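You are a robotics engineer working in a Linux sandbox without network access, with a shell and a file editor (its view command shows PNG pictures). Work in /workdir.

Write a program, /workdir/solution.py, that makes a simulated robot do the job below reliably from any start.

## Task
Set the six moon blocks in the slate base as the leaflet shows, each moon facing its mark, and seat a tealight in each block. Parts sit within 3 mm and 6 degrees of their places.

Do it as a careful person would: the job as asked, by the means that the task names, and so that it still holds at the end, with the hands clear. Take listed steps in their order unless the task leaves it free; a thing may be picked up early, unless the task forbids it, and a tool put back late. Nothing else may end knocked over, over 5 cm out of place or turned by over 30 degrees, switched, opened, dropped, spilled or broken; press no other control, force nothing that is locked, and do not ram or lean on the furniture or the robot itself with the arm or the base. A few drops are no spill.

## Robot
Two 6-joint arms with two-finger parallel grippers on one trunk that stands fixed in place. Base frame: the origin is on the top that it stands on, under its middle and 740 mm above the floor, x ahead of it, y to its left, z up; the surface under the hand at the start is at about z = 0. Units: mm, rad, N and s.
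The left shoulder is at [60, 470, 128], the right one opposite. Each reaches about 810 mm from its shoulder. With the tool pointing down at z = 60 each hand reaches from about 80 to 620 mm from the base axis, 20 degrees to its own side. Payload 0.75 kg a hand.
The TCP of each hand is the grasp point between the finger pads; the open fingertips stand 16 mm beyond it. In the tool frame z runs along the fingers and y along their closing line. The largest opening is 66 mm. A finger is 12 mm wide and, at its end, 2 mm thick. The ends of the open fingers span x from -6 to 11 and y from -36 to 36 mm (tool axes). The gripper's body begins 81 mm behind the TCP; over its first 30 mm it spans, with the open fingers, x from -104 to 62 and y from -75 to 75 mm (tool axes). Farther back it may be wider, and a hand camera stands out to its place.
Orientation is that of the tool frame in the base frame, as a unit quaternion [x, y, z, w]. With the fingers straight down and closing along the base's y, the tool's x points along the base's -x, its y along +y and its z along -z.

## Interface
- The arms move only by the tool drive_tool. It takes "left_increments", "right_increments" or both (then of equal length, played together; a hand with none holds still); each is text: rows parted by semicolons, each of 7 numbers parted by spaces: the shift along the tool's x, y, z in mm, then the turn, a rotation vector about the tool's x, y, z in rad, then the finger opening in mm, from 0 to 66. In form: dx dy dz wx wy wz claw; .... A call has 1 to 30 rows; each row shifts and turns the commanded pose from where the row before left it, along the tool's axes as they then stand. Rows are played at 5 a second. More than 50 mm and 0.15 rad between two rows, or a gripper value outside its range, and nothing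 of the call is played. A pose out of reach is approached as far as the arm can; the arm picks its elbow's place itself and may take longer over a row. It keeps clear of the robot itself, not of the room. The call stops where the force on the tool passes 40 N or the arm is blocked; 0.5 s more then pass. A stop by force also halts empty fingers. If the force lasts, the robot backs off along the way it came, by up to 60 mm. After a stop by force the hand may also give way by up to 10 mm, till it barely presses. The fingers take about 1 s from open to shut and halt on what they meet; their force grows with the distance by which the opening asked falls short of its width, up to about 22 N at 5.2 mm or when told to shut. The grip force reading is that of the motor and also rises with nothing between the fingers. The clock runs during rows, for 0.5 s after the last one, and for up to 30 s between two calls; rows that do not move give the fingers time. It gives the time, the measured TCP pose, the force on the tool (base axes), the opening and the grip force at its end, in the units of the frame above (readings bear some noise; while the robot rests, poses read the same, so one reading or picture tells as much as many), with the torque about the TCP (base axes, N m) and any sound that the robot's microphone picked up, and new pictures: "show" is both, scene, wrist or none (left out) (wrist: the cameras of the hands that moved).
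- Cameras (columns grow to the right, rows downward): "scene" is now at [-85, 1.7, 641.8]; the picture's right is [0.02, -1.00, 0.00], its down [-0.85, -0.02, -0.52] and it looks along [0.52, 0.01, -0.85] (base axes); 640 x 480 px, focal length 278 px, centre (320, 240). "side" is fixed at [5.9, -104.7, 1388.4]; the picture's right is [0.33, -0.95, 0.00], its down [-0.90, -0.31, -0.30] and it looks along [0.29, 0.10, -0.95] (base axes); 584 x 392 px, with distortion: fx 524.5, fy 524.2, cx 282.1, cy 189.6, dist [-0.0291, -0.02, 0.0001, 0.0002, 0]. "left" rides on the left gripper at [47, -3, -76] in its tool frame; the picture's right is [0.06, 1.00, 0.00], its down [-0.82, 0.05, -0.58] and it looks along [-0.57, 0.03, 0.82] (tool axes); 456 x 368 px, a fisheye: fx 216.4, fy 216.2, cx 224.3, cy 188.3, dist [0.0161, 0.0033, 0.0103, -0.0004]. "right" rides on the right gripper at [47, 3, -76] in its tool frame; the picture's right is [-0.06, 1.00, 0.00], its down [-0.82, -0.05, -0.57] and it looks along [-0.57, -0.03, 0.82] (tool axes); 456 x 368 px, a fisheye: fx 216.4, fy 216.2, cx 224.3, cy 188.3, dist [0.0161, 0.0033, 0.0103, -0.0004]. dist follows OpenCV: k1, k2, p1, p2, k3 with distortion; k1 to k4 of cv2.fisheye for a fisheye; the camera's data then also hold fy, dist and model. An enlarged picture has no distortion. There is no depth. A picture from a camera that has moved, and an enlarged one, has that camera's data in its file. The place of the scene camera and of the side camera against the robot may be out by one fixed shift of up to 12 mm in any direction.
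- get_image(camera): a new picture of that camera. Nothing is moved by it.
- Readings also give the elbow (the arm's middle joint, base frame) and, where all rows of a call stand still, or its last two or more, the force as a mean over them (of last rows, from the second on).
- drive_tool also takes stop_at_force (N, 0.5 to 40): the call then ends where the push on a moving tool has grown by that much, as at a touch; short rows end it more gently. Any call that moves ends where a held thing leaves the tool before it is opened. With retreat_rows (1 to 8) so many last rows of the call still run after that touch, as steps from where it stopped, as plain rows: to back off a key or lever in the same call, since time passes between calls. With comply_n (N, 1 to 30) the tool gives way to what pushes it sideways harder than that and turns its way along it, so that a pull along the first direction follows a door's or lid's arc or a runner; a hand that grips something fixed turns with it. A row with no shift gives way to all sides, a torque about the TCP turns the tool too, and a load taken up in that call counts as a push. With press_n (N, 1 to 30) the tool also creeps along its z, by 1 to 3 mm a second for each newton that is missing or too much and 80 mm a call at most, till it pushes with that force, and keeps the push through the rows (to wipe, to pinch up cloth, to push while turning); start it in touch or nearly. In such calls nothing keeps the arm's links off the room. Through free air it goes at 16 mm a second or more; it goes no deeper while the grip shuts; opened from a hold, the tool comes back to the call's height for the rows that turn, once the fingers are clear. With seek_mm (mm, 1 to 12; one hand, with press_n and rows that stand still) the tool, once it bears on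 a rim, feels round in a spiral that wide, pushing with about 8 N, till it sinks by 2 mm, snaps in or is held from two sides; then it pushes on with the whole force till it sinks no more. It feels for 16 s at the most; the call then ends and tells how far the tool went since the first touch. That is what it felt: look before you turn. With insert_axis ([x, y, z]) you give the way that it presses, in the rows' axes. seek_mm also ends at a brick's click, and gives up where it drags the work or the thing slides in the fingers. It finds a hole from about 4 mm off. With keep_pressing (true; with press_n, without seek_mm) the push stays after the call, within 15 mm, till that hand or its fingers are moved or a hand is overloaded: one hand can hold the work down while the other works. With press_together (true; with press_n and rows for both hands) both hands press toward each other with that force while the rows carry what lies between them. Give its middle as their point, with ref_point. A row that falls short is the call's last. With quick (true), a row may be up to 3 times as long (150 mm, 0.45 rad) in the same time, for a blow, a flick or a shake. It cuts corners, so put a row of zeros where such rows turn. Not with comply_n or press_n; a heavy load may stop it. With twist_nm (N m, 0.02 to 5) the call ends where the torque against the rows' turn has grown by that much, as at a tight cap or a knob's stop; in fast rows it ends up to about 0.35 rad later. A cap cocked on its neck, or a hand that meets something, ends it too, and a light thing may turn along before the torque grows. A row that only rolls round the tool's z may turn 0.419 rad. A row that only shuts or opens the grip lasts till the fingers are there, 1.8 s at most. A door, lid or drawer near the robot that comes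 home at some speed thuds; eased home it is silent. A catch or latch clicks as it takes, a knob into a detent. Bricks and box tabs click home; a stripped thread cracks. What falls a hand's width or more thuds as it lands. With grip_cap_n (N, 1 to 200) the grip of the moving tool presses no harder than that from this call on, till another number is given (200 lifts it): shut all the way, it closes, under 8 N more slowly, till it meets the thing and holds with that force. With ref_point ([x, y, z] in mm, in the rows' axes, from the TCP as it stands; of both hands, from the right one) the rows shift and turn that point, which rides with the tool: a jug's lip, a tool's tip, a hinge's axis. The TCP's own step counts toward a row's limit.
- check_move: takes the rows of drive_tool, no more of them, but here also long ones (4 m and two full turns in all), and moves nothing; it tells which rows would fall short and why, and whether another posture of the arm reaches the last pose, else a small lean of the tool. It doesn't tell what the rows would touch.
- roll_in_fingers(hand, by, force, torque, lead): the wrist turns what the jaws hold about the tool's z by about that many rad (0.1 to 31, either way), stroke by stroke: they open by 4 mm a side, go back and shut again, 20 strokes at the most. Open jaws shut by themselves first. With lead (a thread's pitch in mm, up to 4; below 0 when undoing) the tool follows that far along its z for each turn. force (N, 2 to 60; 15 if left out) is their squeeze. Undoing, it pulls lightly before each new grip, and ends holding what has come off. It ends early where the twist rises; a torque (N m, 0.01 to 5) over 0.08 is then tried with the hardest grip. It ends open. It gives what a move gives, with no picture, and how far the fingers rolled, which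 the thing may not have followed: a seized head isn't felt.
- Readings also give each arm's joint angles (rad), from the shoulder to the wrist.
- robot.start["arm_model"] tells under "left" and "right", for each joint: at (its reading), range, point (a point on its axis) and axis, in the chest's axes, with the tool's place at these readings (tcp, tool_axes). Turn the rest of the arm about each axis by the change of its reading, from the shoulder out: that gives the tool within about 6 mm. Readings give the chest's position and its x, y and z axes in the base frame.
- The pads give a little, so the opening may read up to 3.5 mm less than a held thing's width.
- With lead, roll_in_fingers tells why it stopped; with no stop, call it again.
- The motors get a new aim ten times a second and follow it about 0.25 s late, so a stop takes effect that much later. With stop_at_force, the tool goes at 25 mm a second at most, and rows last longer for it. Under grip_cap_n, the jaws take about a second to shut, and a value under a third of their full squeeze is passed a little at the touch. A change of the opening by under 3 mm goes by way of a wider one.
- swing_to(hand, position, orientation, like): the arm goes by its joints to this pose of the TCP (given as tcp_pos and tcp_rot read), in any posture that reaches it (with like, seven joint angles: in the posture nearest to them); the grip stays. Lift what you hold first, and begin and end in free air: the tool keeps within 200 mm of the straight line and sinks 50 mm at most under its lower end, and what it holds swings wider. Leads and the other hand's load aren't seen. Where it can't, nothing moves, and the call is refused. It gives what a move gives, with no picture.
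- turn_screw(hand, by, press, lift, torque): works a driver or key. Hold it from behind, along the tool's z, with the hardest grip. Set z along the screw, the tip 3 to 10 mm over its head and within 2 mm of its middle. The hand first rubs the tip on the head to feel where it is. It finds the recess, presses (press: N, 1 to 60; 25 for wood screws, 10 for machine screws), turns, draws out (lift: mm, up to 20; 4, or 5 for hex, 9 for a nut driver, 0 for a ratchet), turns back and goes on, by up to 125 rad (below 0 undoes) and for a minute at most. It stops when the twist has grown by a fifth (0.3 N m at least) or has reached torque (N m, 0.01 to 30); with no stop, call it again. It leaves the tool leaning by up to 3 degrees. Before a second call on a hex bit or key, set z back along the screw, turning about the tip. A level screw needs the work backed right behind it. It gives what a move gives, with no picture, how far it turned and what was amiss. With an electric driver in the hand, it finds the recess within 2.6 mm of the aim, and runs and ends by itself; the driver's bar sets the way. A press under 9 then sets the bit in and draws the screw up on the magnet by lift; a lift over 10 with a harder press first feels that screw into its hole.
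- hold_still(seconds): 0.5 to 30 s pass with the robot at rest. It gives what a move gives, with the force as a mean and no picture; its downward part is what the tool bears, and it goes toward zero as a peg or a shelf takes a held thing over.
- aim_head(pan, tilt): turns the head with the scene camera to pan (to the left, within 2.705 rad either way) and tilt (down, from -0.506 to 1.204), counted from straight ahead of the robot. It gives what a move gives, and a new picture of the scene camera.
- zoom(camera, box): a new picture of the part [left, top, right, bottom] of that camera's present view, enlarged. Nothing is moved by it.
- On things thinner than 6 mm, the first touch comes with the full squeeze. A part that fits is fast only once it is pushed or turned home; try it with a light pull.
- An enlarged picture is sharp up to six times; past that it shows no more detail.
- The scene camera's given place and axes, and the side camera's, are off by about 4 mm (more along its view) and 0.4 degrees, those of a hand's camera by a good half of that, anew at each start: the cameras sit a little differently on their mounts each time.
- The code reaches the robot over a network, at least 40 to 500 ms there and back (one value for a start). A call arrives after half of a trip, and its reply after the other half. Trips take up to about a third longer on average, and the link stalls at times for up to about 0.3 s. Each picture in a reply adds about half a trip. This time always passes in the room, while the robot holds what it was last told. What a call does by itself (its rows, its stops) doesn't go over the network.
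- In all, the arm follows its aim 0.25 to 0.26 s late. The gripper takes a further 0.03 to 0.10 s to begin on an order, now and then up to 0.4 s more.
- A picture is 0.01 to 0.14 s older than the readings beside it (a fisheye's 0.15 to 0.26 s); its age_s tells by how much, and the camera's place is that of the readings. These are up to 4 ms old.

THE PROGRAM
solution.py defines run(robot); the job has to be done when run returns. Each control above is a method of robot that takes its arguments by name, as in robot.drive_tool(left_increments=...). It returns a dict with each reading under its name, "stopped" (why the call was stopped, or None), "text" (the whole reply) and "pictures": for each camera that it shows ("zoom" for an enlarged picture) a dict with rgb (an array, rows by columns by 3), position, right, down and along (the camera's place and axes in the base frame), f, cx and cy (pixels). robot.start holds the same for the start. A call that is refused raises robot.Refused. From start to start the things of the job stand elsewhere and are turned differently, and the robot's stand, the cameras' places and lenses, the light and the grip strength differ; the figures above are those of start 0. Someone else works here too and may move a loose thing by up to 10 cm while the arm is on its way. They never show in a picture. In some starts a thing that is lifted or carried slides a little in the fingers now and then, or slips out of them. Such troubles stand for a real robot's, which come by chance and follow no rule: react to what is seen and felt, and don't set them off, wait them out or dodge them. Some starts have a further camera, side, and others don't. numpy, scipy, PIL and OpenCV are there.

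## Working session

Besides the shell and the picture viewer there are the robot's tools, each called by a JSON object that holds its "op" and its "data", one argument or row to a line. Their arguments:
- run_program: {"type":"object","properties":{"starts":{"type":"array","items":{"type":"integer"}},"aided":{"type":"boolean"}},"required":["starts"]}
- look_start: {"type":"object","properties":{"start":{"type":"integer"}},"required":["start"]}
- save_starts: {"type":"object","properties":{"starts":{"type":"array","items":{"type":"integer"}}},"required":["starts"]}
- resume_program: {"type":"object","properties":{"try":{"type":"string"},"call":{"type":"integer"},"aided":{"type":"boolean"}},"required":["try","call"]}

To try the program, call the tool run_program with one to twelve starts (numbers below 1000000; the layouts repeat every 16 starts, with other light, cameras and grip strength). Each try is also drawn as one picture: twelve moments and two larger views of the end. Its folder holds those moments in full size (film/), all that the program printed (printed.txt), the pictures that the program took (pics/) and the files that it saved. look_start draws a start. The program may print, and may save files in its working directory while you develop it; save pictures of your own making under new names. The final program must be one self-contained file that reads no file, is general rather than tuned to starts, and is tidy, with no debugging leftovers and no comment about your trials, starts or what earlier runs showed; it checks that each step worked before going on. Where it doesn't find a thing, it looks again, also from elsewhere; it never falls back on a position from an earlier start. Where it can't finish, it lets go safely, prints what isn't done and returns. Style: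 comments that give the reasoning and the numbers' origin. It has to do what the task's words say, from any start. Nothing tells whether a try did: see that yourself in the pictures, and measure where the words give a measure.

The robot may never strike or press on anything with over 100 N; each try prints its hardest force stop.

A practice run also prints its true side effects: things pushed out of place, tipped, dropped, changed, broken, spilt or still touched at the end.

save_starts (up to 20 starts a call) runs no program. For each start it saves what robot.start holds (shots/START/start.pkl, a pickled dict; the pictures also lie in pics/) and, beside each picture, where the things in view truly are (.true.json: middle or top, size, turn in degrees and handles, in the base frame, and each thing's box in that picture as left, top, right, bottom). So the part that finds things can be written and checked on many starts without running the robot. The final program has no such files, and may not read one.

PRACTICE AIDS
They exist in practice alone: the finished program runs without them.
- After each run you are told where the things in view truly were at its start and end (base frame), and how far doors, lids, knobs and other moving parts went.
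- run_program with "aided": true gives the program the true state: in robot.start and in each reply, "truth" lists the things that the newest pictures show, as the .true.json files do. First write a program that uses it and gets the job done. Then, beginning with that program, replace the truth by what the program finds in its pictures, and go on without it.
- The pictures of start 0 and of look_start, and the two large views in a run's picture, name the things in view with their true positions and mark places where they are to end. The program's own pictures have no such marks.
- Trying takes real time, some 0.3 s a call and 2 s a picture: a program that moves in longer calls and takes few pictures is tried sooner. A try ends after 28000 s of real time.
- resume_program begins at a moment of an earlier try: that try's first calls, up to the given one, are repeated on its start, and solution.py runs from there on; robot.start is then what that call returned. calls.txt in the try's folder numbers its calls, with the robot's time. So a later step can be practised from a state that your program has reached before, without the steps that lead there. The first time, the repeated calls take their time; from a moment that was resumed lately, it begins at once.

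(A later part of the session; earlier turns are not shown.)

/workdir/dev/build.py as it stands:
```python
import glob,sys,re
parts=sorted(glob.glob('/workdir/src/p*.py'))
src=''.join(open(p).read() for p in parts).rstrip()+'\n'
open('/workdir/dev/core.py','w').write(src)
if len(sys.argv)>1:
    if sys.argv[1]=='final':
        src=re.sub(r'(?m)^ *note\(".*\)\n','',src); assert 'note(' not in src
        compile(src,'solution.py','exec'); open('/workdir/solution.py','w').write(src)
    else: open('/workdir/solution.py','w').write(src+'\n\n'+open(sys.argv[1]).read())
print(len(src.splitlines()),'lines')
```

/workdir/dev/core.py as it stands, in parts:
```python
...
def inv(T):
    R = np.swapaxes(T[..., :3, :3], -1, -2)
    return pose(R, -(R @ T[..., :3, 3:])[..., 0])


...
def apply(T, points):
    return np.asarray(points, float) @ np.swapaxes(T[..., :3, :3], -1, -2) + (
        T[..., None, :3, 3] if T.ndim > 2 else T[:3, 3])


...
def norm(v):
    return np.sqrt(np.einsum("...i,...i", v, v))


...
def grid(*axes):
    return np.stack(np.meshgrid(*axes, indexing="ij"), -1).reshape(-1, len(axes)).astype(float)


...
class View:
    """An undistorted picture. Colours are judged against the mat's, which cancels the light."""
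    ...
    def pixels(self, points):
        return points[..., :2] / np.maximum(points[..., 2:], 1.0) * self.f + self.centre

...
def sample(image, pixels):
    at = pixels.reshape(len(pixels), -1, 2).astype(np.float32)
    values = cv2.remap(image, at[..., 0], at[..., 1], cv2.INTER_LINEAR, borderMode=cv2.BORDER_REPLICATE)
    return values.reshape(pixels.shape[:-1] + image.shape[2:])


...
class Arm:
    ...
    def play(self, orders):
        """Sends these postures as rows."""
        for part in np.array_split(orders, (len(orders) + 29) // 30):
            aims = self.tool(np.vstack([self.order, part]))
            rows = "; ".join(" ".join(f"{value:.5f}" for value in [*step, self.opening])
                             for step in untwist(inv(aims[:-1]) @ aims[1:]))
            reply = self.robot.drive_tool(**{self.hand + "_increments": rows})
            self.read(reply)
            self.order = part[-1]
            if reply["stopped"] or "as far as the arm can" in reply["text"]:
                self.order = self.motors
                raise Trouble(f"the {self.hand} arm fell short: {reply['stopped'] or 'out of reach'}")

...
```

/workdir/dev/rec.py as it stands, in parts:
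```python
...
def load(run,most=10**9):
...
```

```bash
cd /workdir; cp -r src /tmp/src_018; python3 dev/build.py final; grep -n "note\|open(" solution.py | head; cat dev/ed.py; cat dev/brief.py; cat dev/rec.py; cat dev/sim.py
```

```text
1671 lines
def sub(f,a,b,n=1):
    p='/workdir/'+(f if '/' in f else 'src/'+f); s=open(p).read(); assert s.count(a)==n,(f,a,s.count(a)); open(p,'w').write(s.replace(a,b))
def between(f,a,b,new):
    p='/workdir/'+(f if '/' in f else 'src/'+f); s=open(p).read(); assert s.count(a)==1,(f,a,s.count(a)); i=s.index(a); j=s.index(b,i) if b else len(s); open(p,'w').write(s[:i]+new+s[j:])
import sys,re
for r in sys.argv[1:]:
    L=open('/workdir/runs/%s/notes.txt'%r).read().split('\n'); out=[]; cur=None
    for l in L:
        if l.startswith('plan'): cur=[l.replace(' block','').replace('direct','d').replace('best','b')]; out.append(cur)
        elif l.startswith('###') and not l.startswith('### real') or l.startswith(('peek','mount')): out.append([l[:110]]); 
        elif cur is not None:
            m=re.match(r'\s+(line_up|entered) off (\S+)',l)
            if m: cur.append(m[1][0]+'%.1f'%float(m[2]))
            elif 'gripped' in l: cur.append('G')
            elif 'WIDE' in l: cur.append('W')
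            elif l.strip().startswith('closeup'): cur.append('c'+re.search(r'sup (\S+)',l)[1])
    print('==',r); print('\n'.join(' '.join(c) for c in out))
"""dev only: wraps robot, records every call and reply"""
import pickle, time, numpy as np
from scipy.spatial.transform import Rotation as Rot
class Rec:
    def __init__(s, robot):
        s.r = robot; s.start = robot.start; s.Refused = robot.Refused; s.last = robot.start; s.log=[]; s.f=open('log.pkl','wb'); s.add(('start', {}, robot.start))
    def add(s,e):
        pickle.dump(e,s.f); s.f.flush(); s.log.append((e[0],e[1],{k:v for k,v in e[2].items() if k=='truth'}))
    def __getattr__(s, n):
        f = getattr(s.r, n)
        def g(**k):
            t=time.time()
            o = f(**k); o['_real']=time.time()-t; s.add((n, k, o))
            if 'left_tcp_pos' in o: s.last = o
            return o
        return g
    def save(s): pass
def load(run,most=10**9):
    f=open('/workdir/runs/%s/log.pkl'%run,'rb'); out=[]
    try:
        while len(out)<most:
            e=pickle.load(f)
            if isinstance(e,list): return e[:most]
            out.append(e)
    except EOFError: pass
    return out
def proj(p, X):
    d = np.asarray(X, float) - p['position']
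    return np.array([p['cx'] + p['f'] * (d @ p['right']) / (d @ p['along']), p['cy'] + p['f'] * (d @ p['down']) / (d @ p['along'])])
def rows_to(pos, R, tp, tR, w, step=30, ang=0.12, hold=0):
    dv = np.asarray(tp) - pos
    rv = (R.inv() * tR).as_rotvec()
    n = int(max(1, np.ceil(np.linalg.norm(dv) / step), np.ceil(np.linalg.norm(rv) / ang)))
    rows = []
    for i in range(n):
        Ri = R * Rot.from_rotvec(rv * i / n)
        rows.append(list(Ri.inv().apply(dv / n)) + list(rv / n) + [w])
    rows += [[0]*6+[w]]*hold
    return '; '.join(' '.join('%.4f' % v for v in r) for r in rows)
DOWN = Rot.from_quat([0, 1, 0, 0])
def ori(yaw=0, pitch=0):
    return Rot.from_euler('z', yaw, degrees=True) * DOWN * Rot.from_euler('y', pitch, degrees=True)
class Replay:
    """serves a recorded log; zooms are matched by nearest box"""
    class Refused(Exception): pass
    def __init__(s, f, loose=False):
        s.log = pickle.load(open(f, 'rb')) if isinstance(f,str) else f; s.start = s.log[0][2]; s.i = 0; s.loose=loose
    def __getattr__(s, n):
        def g(**k):
            if s.loose and n=='zoom':
                c=[e for e in s.log[s.i:s.i+40] if e[0]=='zoom' and e[1]['camera']==k['camera']]
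                return min(c,key=lambda e:np.abs(np.array(e[1]['box'])-k['box']).sum())[2]
            s.i += 1
            while s.log[s.i][0] != n: s.i += 1
            return s.log[s.i][2]
        return g
def compare(tb, truth):
    out=[]
    for th in tb.things:
        c=[t for t in truth if t['name'].split()[-1] in th.shape.name and (('block' not in t['name']) or t['name'].startswith(th.shape.name[:-6]))]
        if not c: continue
        t=min(c,key=lambda t:np.linalg.norm(np.array(t['centre'])-th.middle))
        yaw=np.degrees(np.arctan2(th.T[1,0],th.T[0,0])); s=th.moon_side() if 'block' in t['name'] else 0
        d=(yaw+90*(s or 0)-t['yaw']+180)%360-180
        if s is None: d=(d+45)%90-45
        out.append((th.shape.name,th.middle-t['centre'],0 if 'tea' in t['name'] else d,s,th.moon))
    return out
"""offline: the job's logic with perfect perception and motion.  usage: sim.py [-v] LAYOUT[:SEED]..."""
import sys,time; sys.path.insert(0,'/workdir/dev')
import core; from core import *
from t_plan import world
import notes
VERB='-v' in sys.argv; OUT=[]
notes.print=lambda *a:OUT.append(' '.join(map(str,a)))
core.print=notes.print
core.note=lambda k,L: notes.note(k,L) if k=='plan' else None
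core.FRICTION[:]=0
class W: pass
def play(s,orders):
    T=s.tool(np.array(orders)); room=s.table.clearance(T,hand_points(s.width if s.held else s.opening),s.held).min()
    W.room=min(W.room,room); W.rows+=len(orders)
    if room<0: OUT.append('HIT %.1f at %s'%(room,T[-1][:3,3].round(0)))
    q=np.array(orders); bad=((q<LOWEST-[.13,.13,.5,.13,.25,.13])|(q>HIGHEST+.13)).any(0)
    if bad.any(): OUT.append('LIMIT %s'%np.flatnonzero(bad))
    s.motors=s.order=orders[-1]
    if s.held: s.held.T=s.T@s.grip
def sides(tb,eye,thing,least):
    for k in range(4):
        F=thing.T@turn(2,k*np.pi/2); p=apply(F,[0,-26.5,thing.shape.height/2+4]); c=unit(eye-p)@-F[:3,1]
        if c>least and not any(sh.hides(apply(inv(T),eye),apply(inv(T),p[None]),0)[0] for sh,T in tb.members(thing)): thing.moon[k]=-1 if k else 1
def look(s,target=None):
    s.lessons.append((s.motors,np.zeros(6)))
def set_fingers(s,o):
    s.opening=o
    s.width=o if o else min(s.table.things,key=lambda t:norm(t.middle-s.T[:3,3])).shape.width-1
def survey(tb,*a):
    for b in tb.blocks: sides(tb,np.array([-85,0,642.]),b,.35)
    W.surveys+=1
    if W.surveys==W.when:
        loose=W.job.loose()
        if loose: shove(tb,loose[0] if W.rng.random()<.5 else loose[W.rng.integers(len(loose))])
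def shove(tb,t,gap=8):
    for _ in range(100):
        v=np.r_[W.rng.uniform(-100,100,2),W.rng.uniform(-1,1)]; T=slid(t.T,v)
        if norm(v[:2])<100 and tb.within_reach(T[None,:3,3])[0] and min(sh.distance(apply(inv(U)@T,t.shape.hull_points())).min() for sh,U in tb.members(t)+tb.fixtures)>gap:
            t.T=T; return
Hand.play=play; Hand.look=look; Hand.set_fingers=set_fingers; Hand.find_mount=lambda s:None
Hand.inspect=lambda s,b: sides(s.table,(s.T@s.mount)[:3,3],b,.25)
Table.survey=Table.first_survey=survey
for a in [a for a in sys.argv[1:] if a!='-v']:
    i,*seed=map(int,a.split(':')); rb,tb=world(i); rb.Refused=KeyboardInterrupt; OUT.clear(); W.room=99; W.rows=0; W.surveys=0; W.when=-1
    J=Job(rb); J.table.things=tb.things; W.job=J; core.Job=lambda r:J; t0=time.time()
    if seed:
        W.rng=np.random.default_rng([i,seed[0]]); W.when=W.rng.integers(1,12)
        if seed[0]>=100:
            for t in J.loose(): shove(J.table,t)
    run(rb); ok=not J.undone()
    P=[o for o in OUT if o.startswith('plan')]; other=[o for o in OUT[:-1] if not o.startswith('plan')]
    print(a,'OK' if ok else 'FAIL','moves',len(P),'room-making',sum('ROOM' in p for p in P),'peeks',sum(J.peeks.values()),'room %.1f'%W.room,'rows',W.rows,'%.0fs'%(time.time()-t0),sorted(set(other))[:4],flush=True)
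    if VERB: print('\n'.join(OUT))
```

{"op": "run_program", "data": {
  "starts": [100,101,106,108],
  "aided": false
}}

```text
start 100: the program ran to its end; ended at 644 s after 324 calls; force stops 0; side effects: none; picture: runs/019_start100/film.png
truly, at the start (base frame, mm): slate base middle [228.0, 70.0, 8.0], turned -90.0 degrees; thin crescent moon block middle [374.0, -292.0, 23.0], turned -18.0 degrees; wide crescent moon block middle [349.0, 414.0, 26.0], turned -130.0 degrees; half moon block middle [80.0, -175.0, 29.0], turned -174.0 degrees; gibbous moon block middle [141.0, 278.0, 32.0], turned -75.0 degrees; nearly full moon block middle [405.0, -189.0, 35.0], turned 115.0 degrees; full moon block middle [107.0, 94.0, 38.0], turned -131.0 degrees; unlit tealight middle [114.0, 199.0, 9.0], turned 115.0 degrees; unlit tealight middle [197.0, 322.0, 9.0], turned -169.0 degrees; unlit tealight middle [83.0, 7.0, 9.0], turned -21.0 degrees; unlit tealight middle [17.0, 99.0, 9.0], turned -101.0 degrees; unlit tealight middle [191.0, -187.0, 9.0], turned 166.0 degrees; unlit tealight middle [320.0, 82.0, 9.0], turned -79.0 degrees; leaflet middle [470.0, 87.0, 133.0], turned -91.0 degrees
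truly, at the end (base frame, mm): slate base middle [228.0, 70.0, 8.0], turned -90.0 degrees; thin crescent moon block middle [235.0, 231.0, 31.0], turned -90.0 degrees; wide crescent moon block middle [234.0, 167.0, 34.0], turned -90.0 degrees; half moon block middle [234.0, 102.0, 37.0], turned -90.0 degrees; gibbous moon block middle [235.0, 39.0, 40.0], turned -90.0 degrees; nearly full moon block middle [235.0, -25.0, 43.0], turned -90.0 degrees; full moon block middle [235.0, -89.0, 46.0], turned -90.0 degrees; unlit tealight middle [234.0, 39.0, 72.0], turned 120.0 degrees; unlit tealight middle [234.0, 102.0, 66.0], turned -158.0 degrees; unlit tealight middle [235.0, -25.0, 78.0], turned -140.0 degrees; unlit tealight middle [235.0, 231.0, 54.0], turned -149.0 degrees; unlit tealight middle [235.0, -89.0, 84.0], turned -113.0 degrees; unlit tealight middle [234.0, 167.0, 60.0], turned -30.0 degrees; cracked pane middle [295.0, -670.0, 12.0], turned -90.0 degrees; new pane middle [60.0, -700.0, 12.0], turned -70.0 degrees; tent spire middle [145.0, 800.0, 34.0], turned -90.0 degrees
the nearly full moon block is no longer where it was
All six blocks are set, each with its tealight.

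start 101: the program ran to its end; ended at 696 s after 345 calls; force stops 0; side effects: none; picture: runs/019_start101/film.png
truly, at the start (base frame, mm): slate base middle [422.0, -7.0, 8.0], turned -91.0 degrees; thin crescent moon block middle [141.0, -116.0, 23.0], turned 81.0 degrees; wide crescent moon block middle [394.0, 318.0, 26.0], turned 49.0 degrees; half moon block middle [217.0, -351.0, 29.0], turned 87.0 degrees; gibbous moon block middle [147.0, 245.0, 32.0], turned 150.0 degrees; nearly full moon block middle [478.0, -302.0, 35.0], turned -173.0 degrees; full moon block middle [522.0, 305.0, 38.0], turned -171.0 degrees; unlit tealight middle [252.0, 163.0, 9.0], turned -115.0 degrees; unlit tealight middle [334.0, 166.0, 9.0], turned -167.0 degrees; unlit tealight middle [518.0, 2.0, 9.0], turned 18.0 degrees; unlit tealight middle [236.0, 23.0, 9.0], turned -30.0 degrees; unlit tealight middle [523.0, 112.0, 9.0], turned 4.0 degrees; unlit tealight middle [216.0, -179.0, 9.0], turned 85.0 degrees; leaflet middle [679.0, 20.0, 133.0], turned -90.0 degrees
truly, at the end (base frame, mm): slate base middle [423.0, -7.0, 8.0], turned -91.0 degrees; thin crescent moon block middle [430.0, 153.0, 31.0], turned -91.0 degrees; wide crescent moon block middle [431.0, 90.0, 34.0], turned -91.0 degrees; half moon block middle [430.0, 26.0, 37.0], turned -91.0 degrees; gibbous moon block middle [429.0, -38.0, 40.0], turned -91.0 degrees; nearly full moon block middle [429.0, -103.0, 43.0], turned -90.0 degrees; full moon block middle [427.0, -167.0, 46.0], turned -91.0 degrees; unlit tealight middle [430.0, 153.0, 54.0], turned -15.0 degrees; unlit tealight middle [430.0, 26.0, 66.0], turned 89.0 degrees; unlit tealight middle [429.0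, -38.0, 72.0], turned 34.0 degrees; unlit tealight middle [429.0, -102.0, 78.0], turned 29.0 degrees; unlit tealight middle [430.0, 90.0, 60.0], turned -54.0 degrees; unlit tealight middle [428.0, -168.0, 84.0], turned -113.0 degrees; top dome middle [265.0, 750.0, 23.0], turned -90.0 degrees; tent spire middle [345.0, 750.0, 34.0], turned -90.0 degrees; new pane middle [260.0, -750.0, 12.0], turned -70.0 degrees
the slate base is no longer where it was
All six blocks are set, each with its tealight.

start 106: the program ran to its end; ended at 567 s after 272 calls; force stops 0; side effects: none; picture: runs/019_start106/film.png
truly, at the start (base frame, mm): slate base middle [289.0, 76.0, 8.0], turned -85.0 degrees; thin crescent moon block middle [166.0, 102.0, 23.0], turned -81.0 degrees; wide crescent moon block middle [156.0, 314.0, 26.0], turned 55.0 degrees; half moon block middle [333.0, -221.0, 29.0], turned 47.0 degrees; gibbous moon block middle [260.0, 447.0, 32.0], turned 26.0 degrees; nearly full moon block middle [218.0, -181.0, 35.0], turned 127.0 degrees; full moon block middle [353.0, 403.0, 38.0], turned -52.0 degrees; unlit tealight middle [156.0, 230.0, 9.0], turned -112.0 degrees; unlit tealight middle [62.0, 194.0, 9.0], turned 46.0 degrees; unlit tealight middle [316.0, 323.0, 9.0], turned -81.0 degrees; unlit tealight middle [75.0, 264.0, 9.0], turned 57.0 degrees; unlit tealight middle [146.0, -78.0, 9.0], turned -69.0 degrees; unlit tealight middle [318.0, -312.0, 9.0], turned 53.0 degrees; leaflet middle [517.0, 124.0, 133.0], turned -88.0 degrees
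truly, at the end (base frame, mm): slate base middle [289.0, 76.0, 8.0], turned -85.0 degrees; thin crescent moon block middle [282.0, 235.0, 31.0], turned -85.0 degrees; wide crescent moon block middle [287.0, 172.0, 34.0], turned -85.0 degrees; half moon block middle [293.0, 107.0, 37.0], turned -85.0 degrees; gibbous moon block middle [299.0, 44.0, 40.0], turned -85.0 degrees; nearly full moon block middle [304.0, -19.0, 43.0], turned -85.0 degrees; full moon block middle [310.0, -83.0, 46.0], turned -85.0 degrees; unlit tealight middle [294.0, 108.0, 66.0], turned 73.0 degrees; unlit tealight middle [282.0, 235.0, 54.0], turned 56.0 degrees; unlit tealight middle [299.0, 44.0, 72.0], turned -120.0 degrees; unlit tealight middle [288.0, 173.0, 60.0], turned -120.0 degrees; unlit tealight middle [310.0, -82.0, 84.0], turned 33.0 degrees; unlit tealight middle [303.0, -19.0, 78.0], turned -141.0 degrees; cracked pane middle [345.0, -670.0, 12.0], turned -90.0 degrees; new pane middle [110.0, -700.0, 12.0], turned -70.0 degrees; tent spire middle [195.0, 800.0, 34.0], turned -90.0 degrees
All six blocks are set, each with its tealight.

start 108: the program ran to its end; ended at 687 s after 338 calls; force stops 0; side effects: none; picture: runs/019_start108/film.png
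truly, at the start (base frame, mm): slate base middle [367.0, 44.0, 8.0], turned -88.0 degrees; thin crescent moon block middle [182.0, 59.0, 23.0], turned 24.0 degrees; wide crescent moon block middle [396.0, 356.0, 26.0], turned 104.0 degrees; half moon block middle [254.0, -34.0, 29.0], turned 84.0 degrees; gibbous moon block middle [274.0, 358.0, 32.0], turned -27.0 degrees; nearly full moon block middle [447.0, -231.0, 35.0], turned 153.0 degrees; full moon block middle [480.0, 154.0, 38.0], turned 86.0 degrees; unlit tealight middle [190.0, 202.0, 9.0], turned -161.0 degrees; unlit tealight middle [216.0, -191.0, 9.0], turned -16.0 degrees; unlit tealight middle [263.0, 265.0, 9.0], turned 151.0 degrees; unlit tealight middle [513.0, 282.0, 9.0], turned -179.0 degrees; unlit tealight middle [470.0, -36.0, 9.0], turned -73.0 degrees; unlit tealight middle [155.0, -258.0, 9.0], turned -25.0 degrees; leaflet middle [624.0, -38.0, 133.0], turned -90.0 degrees
truly, at the end (base frame, mm): slate base middle [367.0, 44.0, 8.0], turned -88.0 degrees; thin crescent moon block middle [369.0, 204.0, 31.0], turned -88.0 degrees; wide crescent moon block middle [371.0, 141.0, 34.0], turned -88.0 degrees; half moon block middle [373.0, 76.0, 37.0], turned -88.0 degrees; gibbous moon block middle [376.0, 13.0, 40.0], turned -88.0 degrees; nearly full moon block middle [378.0, -51.0, 43.0], turned -89.0 degrees; full moon block middle [380.0, -115.0, 46.0], turned -88.0 degrees; unlit tealight middle [369.0, 204.0, 54.0], turned 42.0 degrees; unlit tealight middle [379.0, -51.0, 78.0], turned 151.0 degrees; unlit tealight middle [371.0, 141.0, 60.0], turned 5.0 degrees; unlit tealight middle [376.0, 13.0, 72.0], turned 121.0 degrees; unlit tealight middle [373.0, 76.0, 66.0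], turned -99.0 degrees; unlit tealight middle [381.0, -116.0, 84.0], turned -116.0 degrees; new pane middle [210.0, -700.0, 12.0], turned -70.0 degrees; cracked pane middle [445.0, -670.0, 12.0], turned -90.0 degrees; tent spire middle [295.0, 800.0, 34.0], turned -90.0 degrees
All six blocks are set, each with its tealight.
```

```bash
cd /workdir; cp solution.py /tmp/solution_fallback_019.py; ls runs/019_start101 | head -20; ls runs/019_start101/pics | wc -l; cut -c1-110 runs/019_start101/calls.txt | awk 'NR<=400' | grep -n "scene" | head -80; cat runs/019_start101/printed.txt
```

```text
calls.txt
film
film.png
pics
printed.txt
solution.py
322
the slate base is no longer where it was
All six blocks are set, each with its tealight.
```

View /workdir/runs/019_start101/film.png

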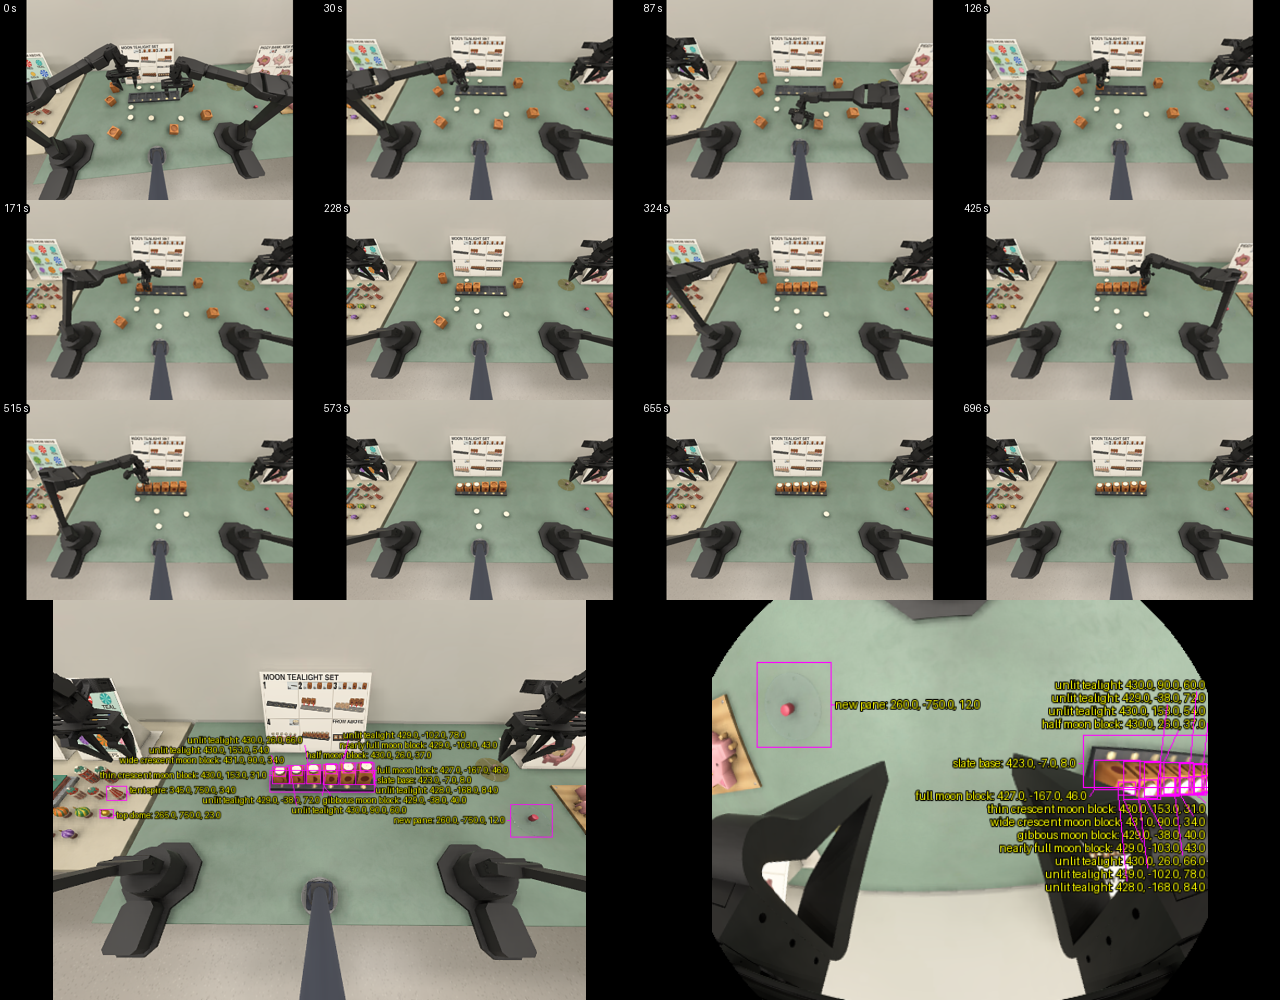

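```bash
cd /workdir; head -5 runs/019_start101/calls.txt | cut -c1-200; awk '{print $1,$2,$3,$4,$5,$6}' runs/019_start101/calls.txt | cut -c1-60 | sed -n 1,200p | tr '\n' '|' | sed 's/drive_tool/d/g; s/_increments//g' | cut -c1-6000; ls runs/019_start101/pics | tr '\n' ' ' | sed 's/[0-9]*_[a-z]*\.json//g' | cut -c1-2500
```

```text
1 4.1 s drive_tool
2 8.4 s drive_tool
3 9.7 s aim_head
4 10.0 s get_image
5 10.6 s zoom
1 4.1 s d  |2 8.4 s d  |3 9.7 s aim_head  |4 10.0 s get_image  |5 10.6 s zoom  |6 11.5 s zoom  |7 12.4 s zoom  |8 13.1 s zoom  |9 13.7 s zoom  |10 14.4 s zoom  |11 15.0 s zoom  |12 15.5 s zoom  |13 15.9 s zoom  |14 16.3 s zoom  |15 16.7 s zoom  |16 17.1 s zoom  |17 17.4 s zoom  |18 22.2 s zoom  |19 22.6 s zoom  |20 26.4 s d  |21 26.6 s zoom  |22 29.9 s d  |23 30.1 s zoom  |24 35.7 s d  |25 39.3 s d  |26 39.4 s zoom  |27 43.0 s d  |28 43.1 s zoom  |29 48.2 s d  |30 48.4 s zoom  |31 49.5 s zoom  |32 53.9 s d  |33 57.8 s d  |34 58.0 s zoom  |35 58.6 s zoom  |36 63.4 s d  |37 67.3 s d  |38 67.5 s zoom  |39 70.1 s d  |40 70.3 s zoom  |41 72.8 s d  |42 74.8 s d  |43 80.6 s d  |44 80.8 s zoom  |45 83.4 s d  |46 85.5 s d  |47 87.2 s d  |48 89.5 s d  |49 95.6 s d  |50 95.8 s get_image  |51 96.1 s zoom  |52 96.7 s zoom  |53 104.1 s d  |54 104.4 s zoom  |55 107.4 s d  |56 107.6 s zoom  |57 111.0 s d  |58 112.9 s d  |59 114.8 s d  |60 118.8 s d  |61 122.5 s d  |62 122.7 s zoom  |63 125.5 s d  |64 125.7 s zoom  |65 128.9 s d  |66 129.2 s zoom  |67 132.2 s d  |68 132.4 s zoom  |69 134.9 s d  |70 137.2 s d  |71 142.0 s d  |72 142.3 s get_image  |73 142.6 s zoom  |74 143.0 s zoom  |75 147.6 s d  |76 147.7 s zoom  |77 150.3 s d  |78 150.7 s zoom  |79 154.2 s d  |80 155.9 s d  |81 161.4 s d  |82 161.6 s zoom  |83 165.1 s d  |84 165.3 s zoom  |85 168.4 s d  |86 168.6 s zoom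  |87 171.0 s d  |88 173.3 s d  |89 178.2 s d  |90 178.4 s get_image  |91 178.7 s zoom  |92 179.2 s zoom  |93 184.8 s d  |94 185.0 s zoom  |95 185.8 s zoom  |96 190.3 s d  |97 190.5 s zoom  |98 193.1 s d  |99 193.4 s zoom  |100 196.8 s d  |101 198.7 s d  |102 202.6 s d  |103 206.3 s d  |104 206.6 s zoom  |105 210.0 s d  |106 210.2 s zoom  |107 213.3 s d  |108 213.5 s zoom  |109 216.6 s d  |110 216.8 s zoom  |111 219.3 s d  |112 221.7 s d  |113 227.4 s d  |114 227.6 s get_image  |115 227.9 s zoom  |116 228.3 s zoom  |117 234.8 s d  |118 235.0 s zoom  |119 235.7 s zoom  |120 239.4 s d  |121 239.6 s zoom  |122 242.3 s d  |123 242.5 s zoom  |124 246.0 s d  |125 247.7 s d  |126 252.9 s d  |127 253.1 s zoom  |128 256.5 s d  |129 256.7 s zoom  |130 259.6 s d  |131 259.9 s zoom  |132 262.1 s d  |133 264.4 s d  |134 270.2 s d  |135 270.4 s get_image  |136 270.7 s zoom  |137 271.1 s zoom  |138 275.6 s d  |139 275.8 s zoom  |140 278.7 s d  |141 278.9 s zoom  |142 282.3 s d  |143 284.0 s d  |144 287.9 s d  |145 288.1 s zoom  |146 292.0 s d  |147 292.2 s zoom  |148 295.3 s d  |149 295.5 s zoom  |150 298.0 s d  |151 298.2 s zoom  |152 300.6 s d  |153 302.9 s d  |154 307.7 s d  |155 307.9 s get_image  |156 308.2 s zoom  |157 308.6 s zoom  |158 314.0 s d  |159 314.2 s zoom  |160 315.1 s zoom  |161 321.2 s d  |162 321.4 s zoom  |163 324.1 s d  |164 324.3 s zoom  |165 327.1 s d  |166 327.2 s zoom  |167 330.8 s d  |168 332.8 s d  |169 338.5 s d  |170 338.7 s zoom  |171 341.3 s d  |172 343.2 s d  |173 345.0 s d  |174 347.3 s d  |175 353.4 s d  |176 353.6 s get_image  |177 353.9 s zoom  |178 354.4 s zoom  |179 359.9 s d  |180 360.1 s zoom  |181 362.9 s d  |182 363.1 s zoom  |183 366.9 s d  |184 368.6 s d  |185 372.6 s d  |186 376.5 s d  |187 376.7 s zoom  |188 380.5 s d  |189 380.7 s zoom  |190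 383.7 s d  |191 383.9 s zoom  |192 388.8 s d  |193 389.0 s zoom  |194 391.6 s d  |195 393.5 s d  |196 395.2 s d  |197 397.6 s d  |198 402.6 s d  |199 402.7 s get_image  |200 403.0 s zoom  |
 000_left.png  000_right.png  000_scene.png  000_side.png  004_scene.png  005_scene.png  006_zoom.png  007_zoom.png  008_zoom.png  009_zoom.png  010_zoom.png  011_zoom.png  012_zoom.png  014_zoom.png  015_zoom.png  016_zoom.png  017_zoom.png  018_zoom.png  019_zoom.png  020_zoom.png  022_zoom.png  024_zoom.png  027_zoom.png  031_zoom.png  034_zoom.png  037_zoom.png  038_zoom.png  042_zoom.png  043_zoom.png  047_zoom.png  050_zoom.png  055_zoom.png  063_scene.png  064_zoom.png  065_zoom.png  068_zoom.png  070_zoom.png  078_zoom.png  081_zoom.png  083_zoom.png  085_zoom.png  091_scene.png  092_zoom.png  093_zoom.png  095_zoom.png  098_zoom.png  103_zoom.png  105_zoom.png  107_zoom.png  112_scene.png  113_zoom.png  114_zoom.png  116_zoom.png  117_zoom.png  120_zoom.png  122_zoom.png  128_zoom.png  130_zoom.png  132_zoom.png  135_zoom.png  140_scene.png  141_zoom.png  142_zoom.png  144_zoom.png  145_zoom.png  147_zoom.png  150_zoom.png  155_zoom.png  157_zoom.png  159_zoom.png  164_scene.png  165_zoom.png  166_zoom.png  168_zoom.png  170_zoom.png  175_zoom.png  177_zoom.png  179_zoom.png  181_zoom.png  186_scene.png  187_zoom.png  188_zoom.png  190_zoom.png  191_zoom.png  193_zoom.png  196_zoom.png  198_zoom.png  202_zoom.png  209_scene.png  210_zoom.png  211_zoom.png  213_zoom.png  215_zoom.png  221_zoom.png  223_zoom.png  225_zoom.png  227_zoom.png  234_scene.png  235_zoom.png  237_zoom.png  239_zoom.png  243_zoom.png  246_zoom.png  248_zoom.png  250_zoom.png  252_zoom.png  254_zoom.png  258_scene.png  259_zoom.png  260_zoom.png  263_zoom.png  265_zoom.png  269_zoom.png  272_zoom.png  274_zoom.png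  278_scene.png  279_zoom.png  280_zoom.png  283_zoom.png  285_zoom.png  291_zoom.png  293_zoom.png  295_zoom.png  299_scene.png  300_zoom.png  301_zoom.png  303_zoom.png  305_zoom.png  310_zoom.png  312_zoom.png  315_zoom.png  319_scene.png  320_zoom.png  321_zoom.png  324_zoom.png  326_zoom.png  328_zoom.png  332_zoom.png  334_zoom.png  337_zoom.png  339_zoom.png  343_scene.png  344_zoom.png  345_zoom.png  347_zoom.png  349_zoom.png  354_zoom.png  356_zoom.png  358_zoom.png  363_scene.png  364_zoom.png  365_zoom.png  367_zoom.png  369_zoom.png  371_zoom.png  376_zoom.png  378_zoom.png  380_zoom.png  385_scene.png  386_zoom.png  387_zoom.png 
```

```bash
cd /workdir/runs/019_start101/pics; python3 -c "
import cv2,numpy as np
ims=[cv2.imread(f'{k}_zoom.png') for k in (221,223,225,227)]
cv2.imwrite('/tmp/m.png',np.vstack([np.hstack(ims[:2]),np.hstack(ims[2:])]))
print(ims[0].shape)"
```

```text
(456, 456, 3)
```

View /tmp/m.png

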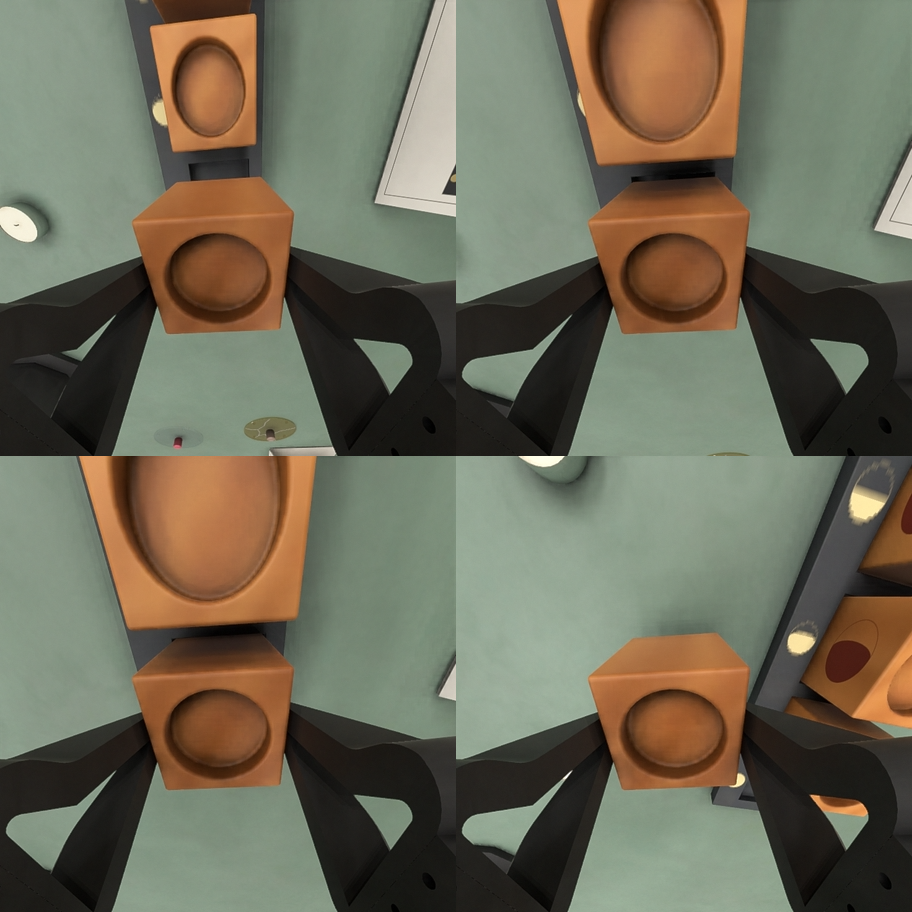

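```bash
cd /workdir; cat /tmp/w.py; grep FLIPPED /tmp/a.txt | head; grep -n "upright" src/*.py; export OMP_NUM_THREADS=1; cat > /tmp/g.py <<'E'
import sys,pickle; sys.path.insert(0,'/workdir/dev')
from core import *; from rec import *
np.set_printoptions(precision=2,suppress=True,linewidth=200)
ims=[]
for run in ['018_start0','018_start14','018_start3','018_start6','018_start1','018_start9']:
    L=load(run); D=pickle.load(open('/workdir/runs/%s/drops.pkl'%run,'rb'))
    for k,d in enumerate(D):
        t=d['truth']
        if d['shape']!='tealight' or (t['tilt']<5 and k%3): continue
        v=View(L[d['n']+1][2]['pictures']['zoom'],d['mat']); cam=d['correction']@v.given
        P=d['mid']+[0,0,8]+np.r_[grid(range(-12,13,2),range(-12,13,2),[0])]
        s=sample(v.rgb,v.pixels(apply(inv(cam),P))); g=s.mean(1); c=norm(P-P.mean(0))<7
        P2=d['mid']+[0,0,8]+grid(np.arange(-7,7.1,.5),np.arange(-7,7.1,.5),[0]); g2=sample(v.rgb,v.pixels(apply(inv(cam),P2))).mean(1)
        print(run[4:],k,'tilt',t['tilt'],'z',t['centre'][2],np.median(s,0),'wick %.2f'%(1-g2.min()/np.median(g2)),'px/mm %.1f'%(v.f/norm(d['mid']-cam[:3,3])))
        if t['tilt']>5:
            u=v.pixels(apply(inv(cam),d['mid'])).astype(int); im=L[d['n']+1][2]['pictures']['zoom']['rgb'][:,:,::-1]
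            ims.append(cv2.getRectSubPix(np.ascontiguousarray(im),(220,220),tuple(map(float,u))))
            if 'hn' in d:
                v=View(L[d['hn']][2]['pictures']['zoom'],d['hmat']); cam=d['hT']@d['mount']; u=v.pixels(apply(inv(cam),d['mid']))
                s=sample(v.rgb,v.pixels(apply(inv(cam),P))); g2=sample(v.rgb,v.pixels(apply(inv(cam),P2))).mean(1)
                print('      hand',np.median(s,0),'wick %.2f'%(1-g2.min()/np.median(g2)),'px/mm %.1f'%(v.f/norm(d['mid']-cam[:3,3])))
                ims.append(cv2.getRectSubPix(np.ascontiguousarray(L[d['hn']][2]['pictures']['zoom']['rgb'][:,:,::-1]),(220,220),tuple(map(float,u))))
while len(ims)%6: ims.append(ims[0]*0)
cv2.imwrite('/tmp/m.png',np.vstack([np.hstack(ims[i:i+6]) for i in range(0,len(ims),6)]))
E
python3 /tmp/g.py
```

```text
import sys,pickle,os; sys.path.insert(0,'/workdir/dev')
import core; from core import *
from rec import *
np.set_printoptions(precision=2,suppress=True,linewidth=200)
core.note=lambda *a:None
def wick(view,T):
    pts=grid(np.arange(-7,7.1,.5),np.arange(-7,7.1,.5),[18.]); pts=pts[norm(pts[:,:2])<7.1]
    c=sample(view.rgb,view.pixels(apply(T,pts))); g=c.mean(1)
    m=np.median(c,0)
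    return 1-g.min()/np.median(g), m[2]/m[0], np.median(g), view.f/norm(T[:3,3])
class RB: pass
for run in sys.argv[1:]:
    log=load(run,400 if run.startswith('018') else 45); rb=Replay(log,loose=True); job=Job(rb); tb=job.table
    rb.aim_head(); view=tb.overview(); tb.find_leaflet(view)
    pics=tb.discover(view,tb.camera(view),True,loose=10.)
    W=np.array([wick(v,inv(tb.camera(v))@t.T) for v,t in pics if t.shape is TEALIGHT])
    print(run,'scene',W[:,0],'b/r',W[:,1].mean().round(2),'grey',W[:,2].mean().round(2),end=' ')
    if os.path.exists('runs/%s/looks.pkl'%run):
        K=pickle.load(open('runs/%s/looks.pkl'%run,'rb'))[:4]; H=[]
        for k in K:
            if k['call']>=len(log): continue
            v=View(log[k['call']][2]['pictures']['zoom'],k['mat']); cam=k['guess']@twist(k['x'][:6])@k['mount']
            import state; S=state.shapes(vars(core)); sc=[(S[i],inv(cam)@T) for i,T in k['things']]+[(FingerShape(s,66.),inv(k['mount'])) for s in(1,-1)]
            for j,(sh,T) in enumerate(sc):
                if sh is TEALIGHT and in_sight(v,sc,j,circle(12,18,0,8)[:,:3]).all(): H.append(wick(v,T))
        if H: H=np.array(H); print('hand',np.sort(H[:,0])[:6],'b/r',H[:,1].mean().round(2),'px/mm',H[np.argmin(H[:,0]),3].round(1),end='')
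    print(flush=True)
    if run.startswith('018'):
        for d in pickle.load(open('runs/%s/drops.pkl'%run,'rb')):
            if d['truth']['tilt']==180:
                T=shift(*d['mid']-[0,0,9]); v=View(log[d['n']+1][2]['pictures']['zoom'],d['mat'])
                print('   FLIPPED scene',np.array(wick(v,inv(d['correction']@v.given)@T)),end=' ')
                if 'hn' in d:
                    v=View(log[d['hn']][2]['pictures']['zoom'],d['hmat']); print('hand',np.array(wick(v,inv(d['hT']@d['mount'])@T)),end='')
                print()
   FLIPPED scene [0.06 0.95 1.14 1.71] hand [0.   1.09 1.88 1.19]
   FLIPPED scene [0.02 0.96 1.37 1.87] hand [0.05 1.02 1.63 1.19]
   FLIPPED scene [0.   1.02 1.86 1.83] 
src/p3_table.py:17:    def upright(self):
start0 0 tilt 0 z 55.0 [1.97 1.72 1.83] wick 0.46 px/mm 2.6
start0 1 tilt 180 z 9.0 [1.25 1.05 1.15] wick 0.12 px/mm 1.7
      hand [1.87 1.72 2.05] wick 0.00 px/mm 1.2
start0 3 tilt 180 z 9.0 [1.46 1.26 1.39] wick 0.02 px/mm 1.9
      hand [1.67 1.5  1.71] wick 0.06 px/mm 1.2
start14 0 tilt 0 z 46.0 [1.92 1.65 1.69] wick 0.44 px/mm 1.8
start14 1 tilt 180 z 9.0 [1.92 1.7  1.97] wick 0.00 px/mm 1.8
start14 3 tilt 0 z 73.0 [1.92 1.65 1.69] wick 0.41 px/mm 1.8
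start3 3 tilt 0 z 61.0 [1.87 1.61 1.64] wick 0.38 px/mm 1.7
start3 6 tilt 16 z 25.0 [1.91 1.66 1.74] wick 0.36 px/mm 2.0
start6 6 tilt 0 z 9.0 [1.96 1.69 1.76] wick 0.46 px/mm 2.4
start9 0 tilt 0 z 46.0 [1.95 1.75 1.88] wick 0.52 px/mm 2.7
start9 3 tilt 0 z 73.0 [1.94 1.71 1.8 ] wick 0.54 px/mm 2.8
```

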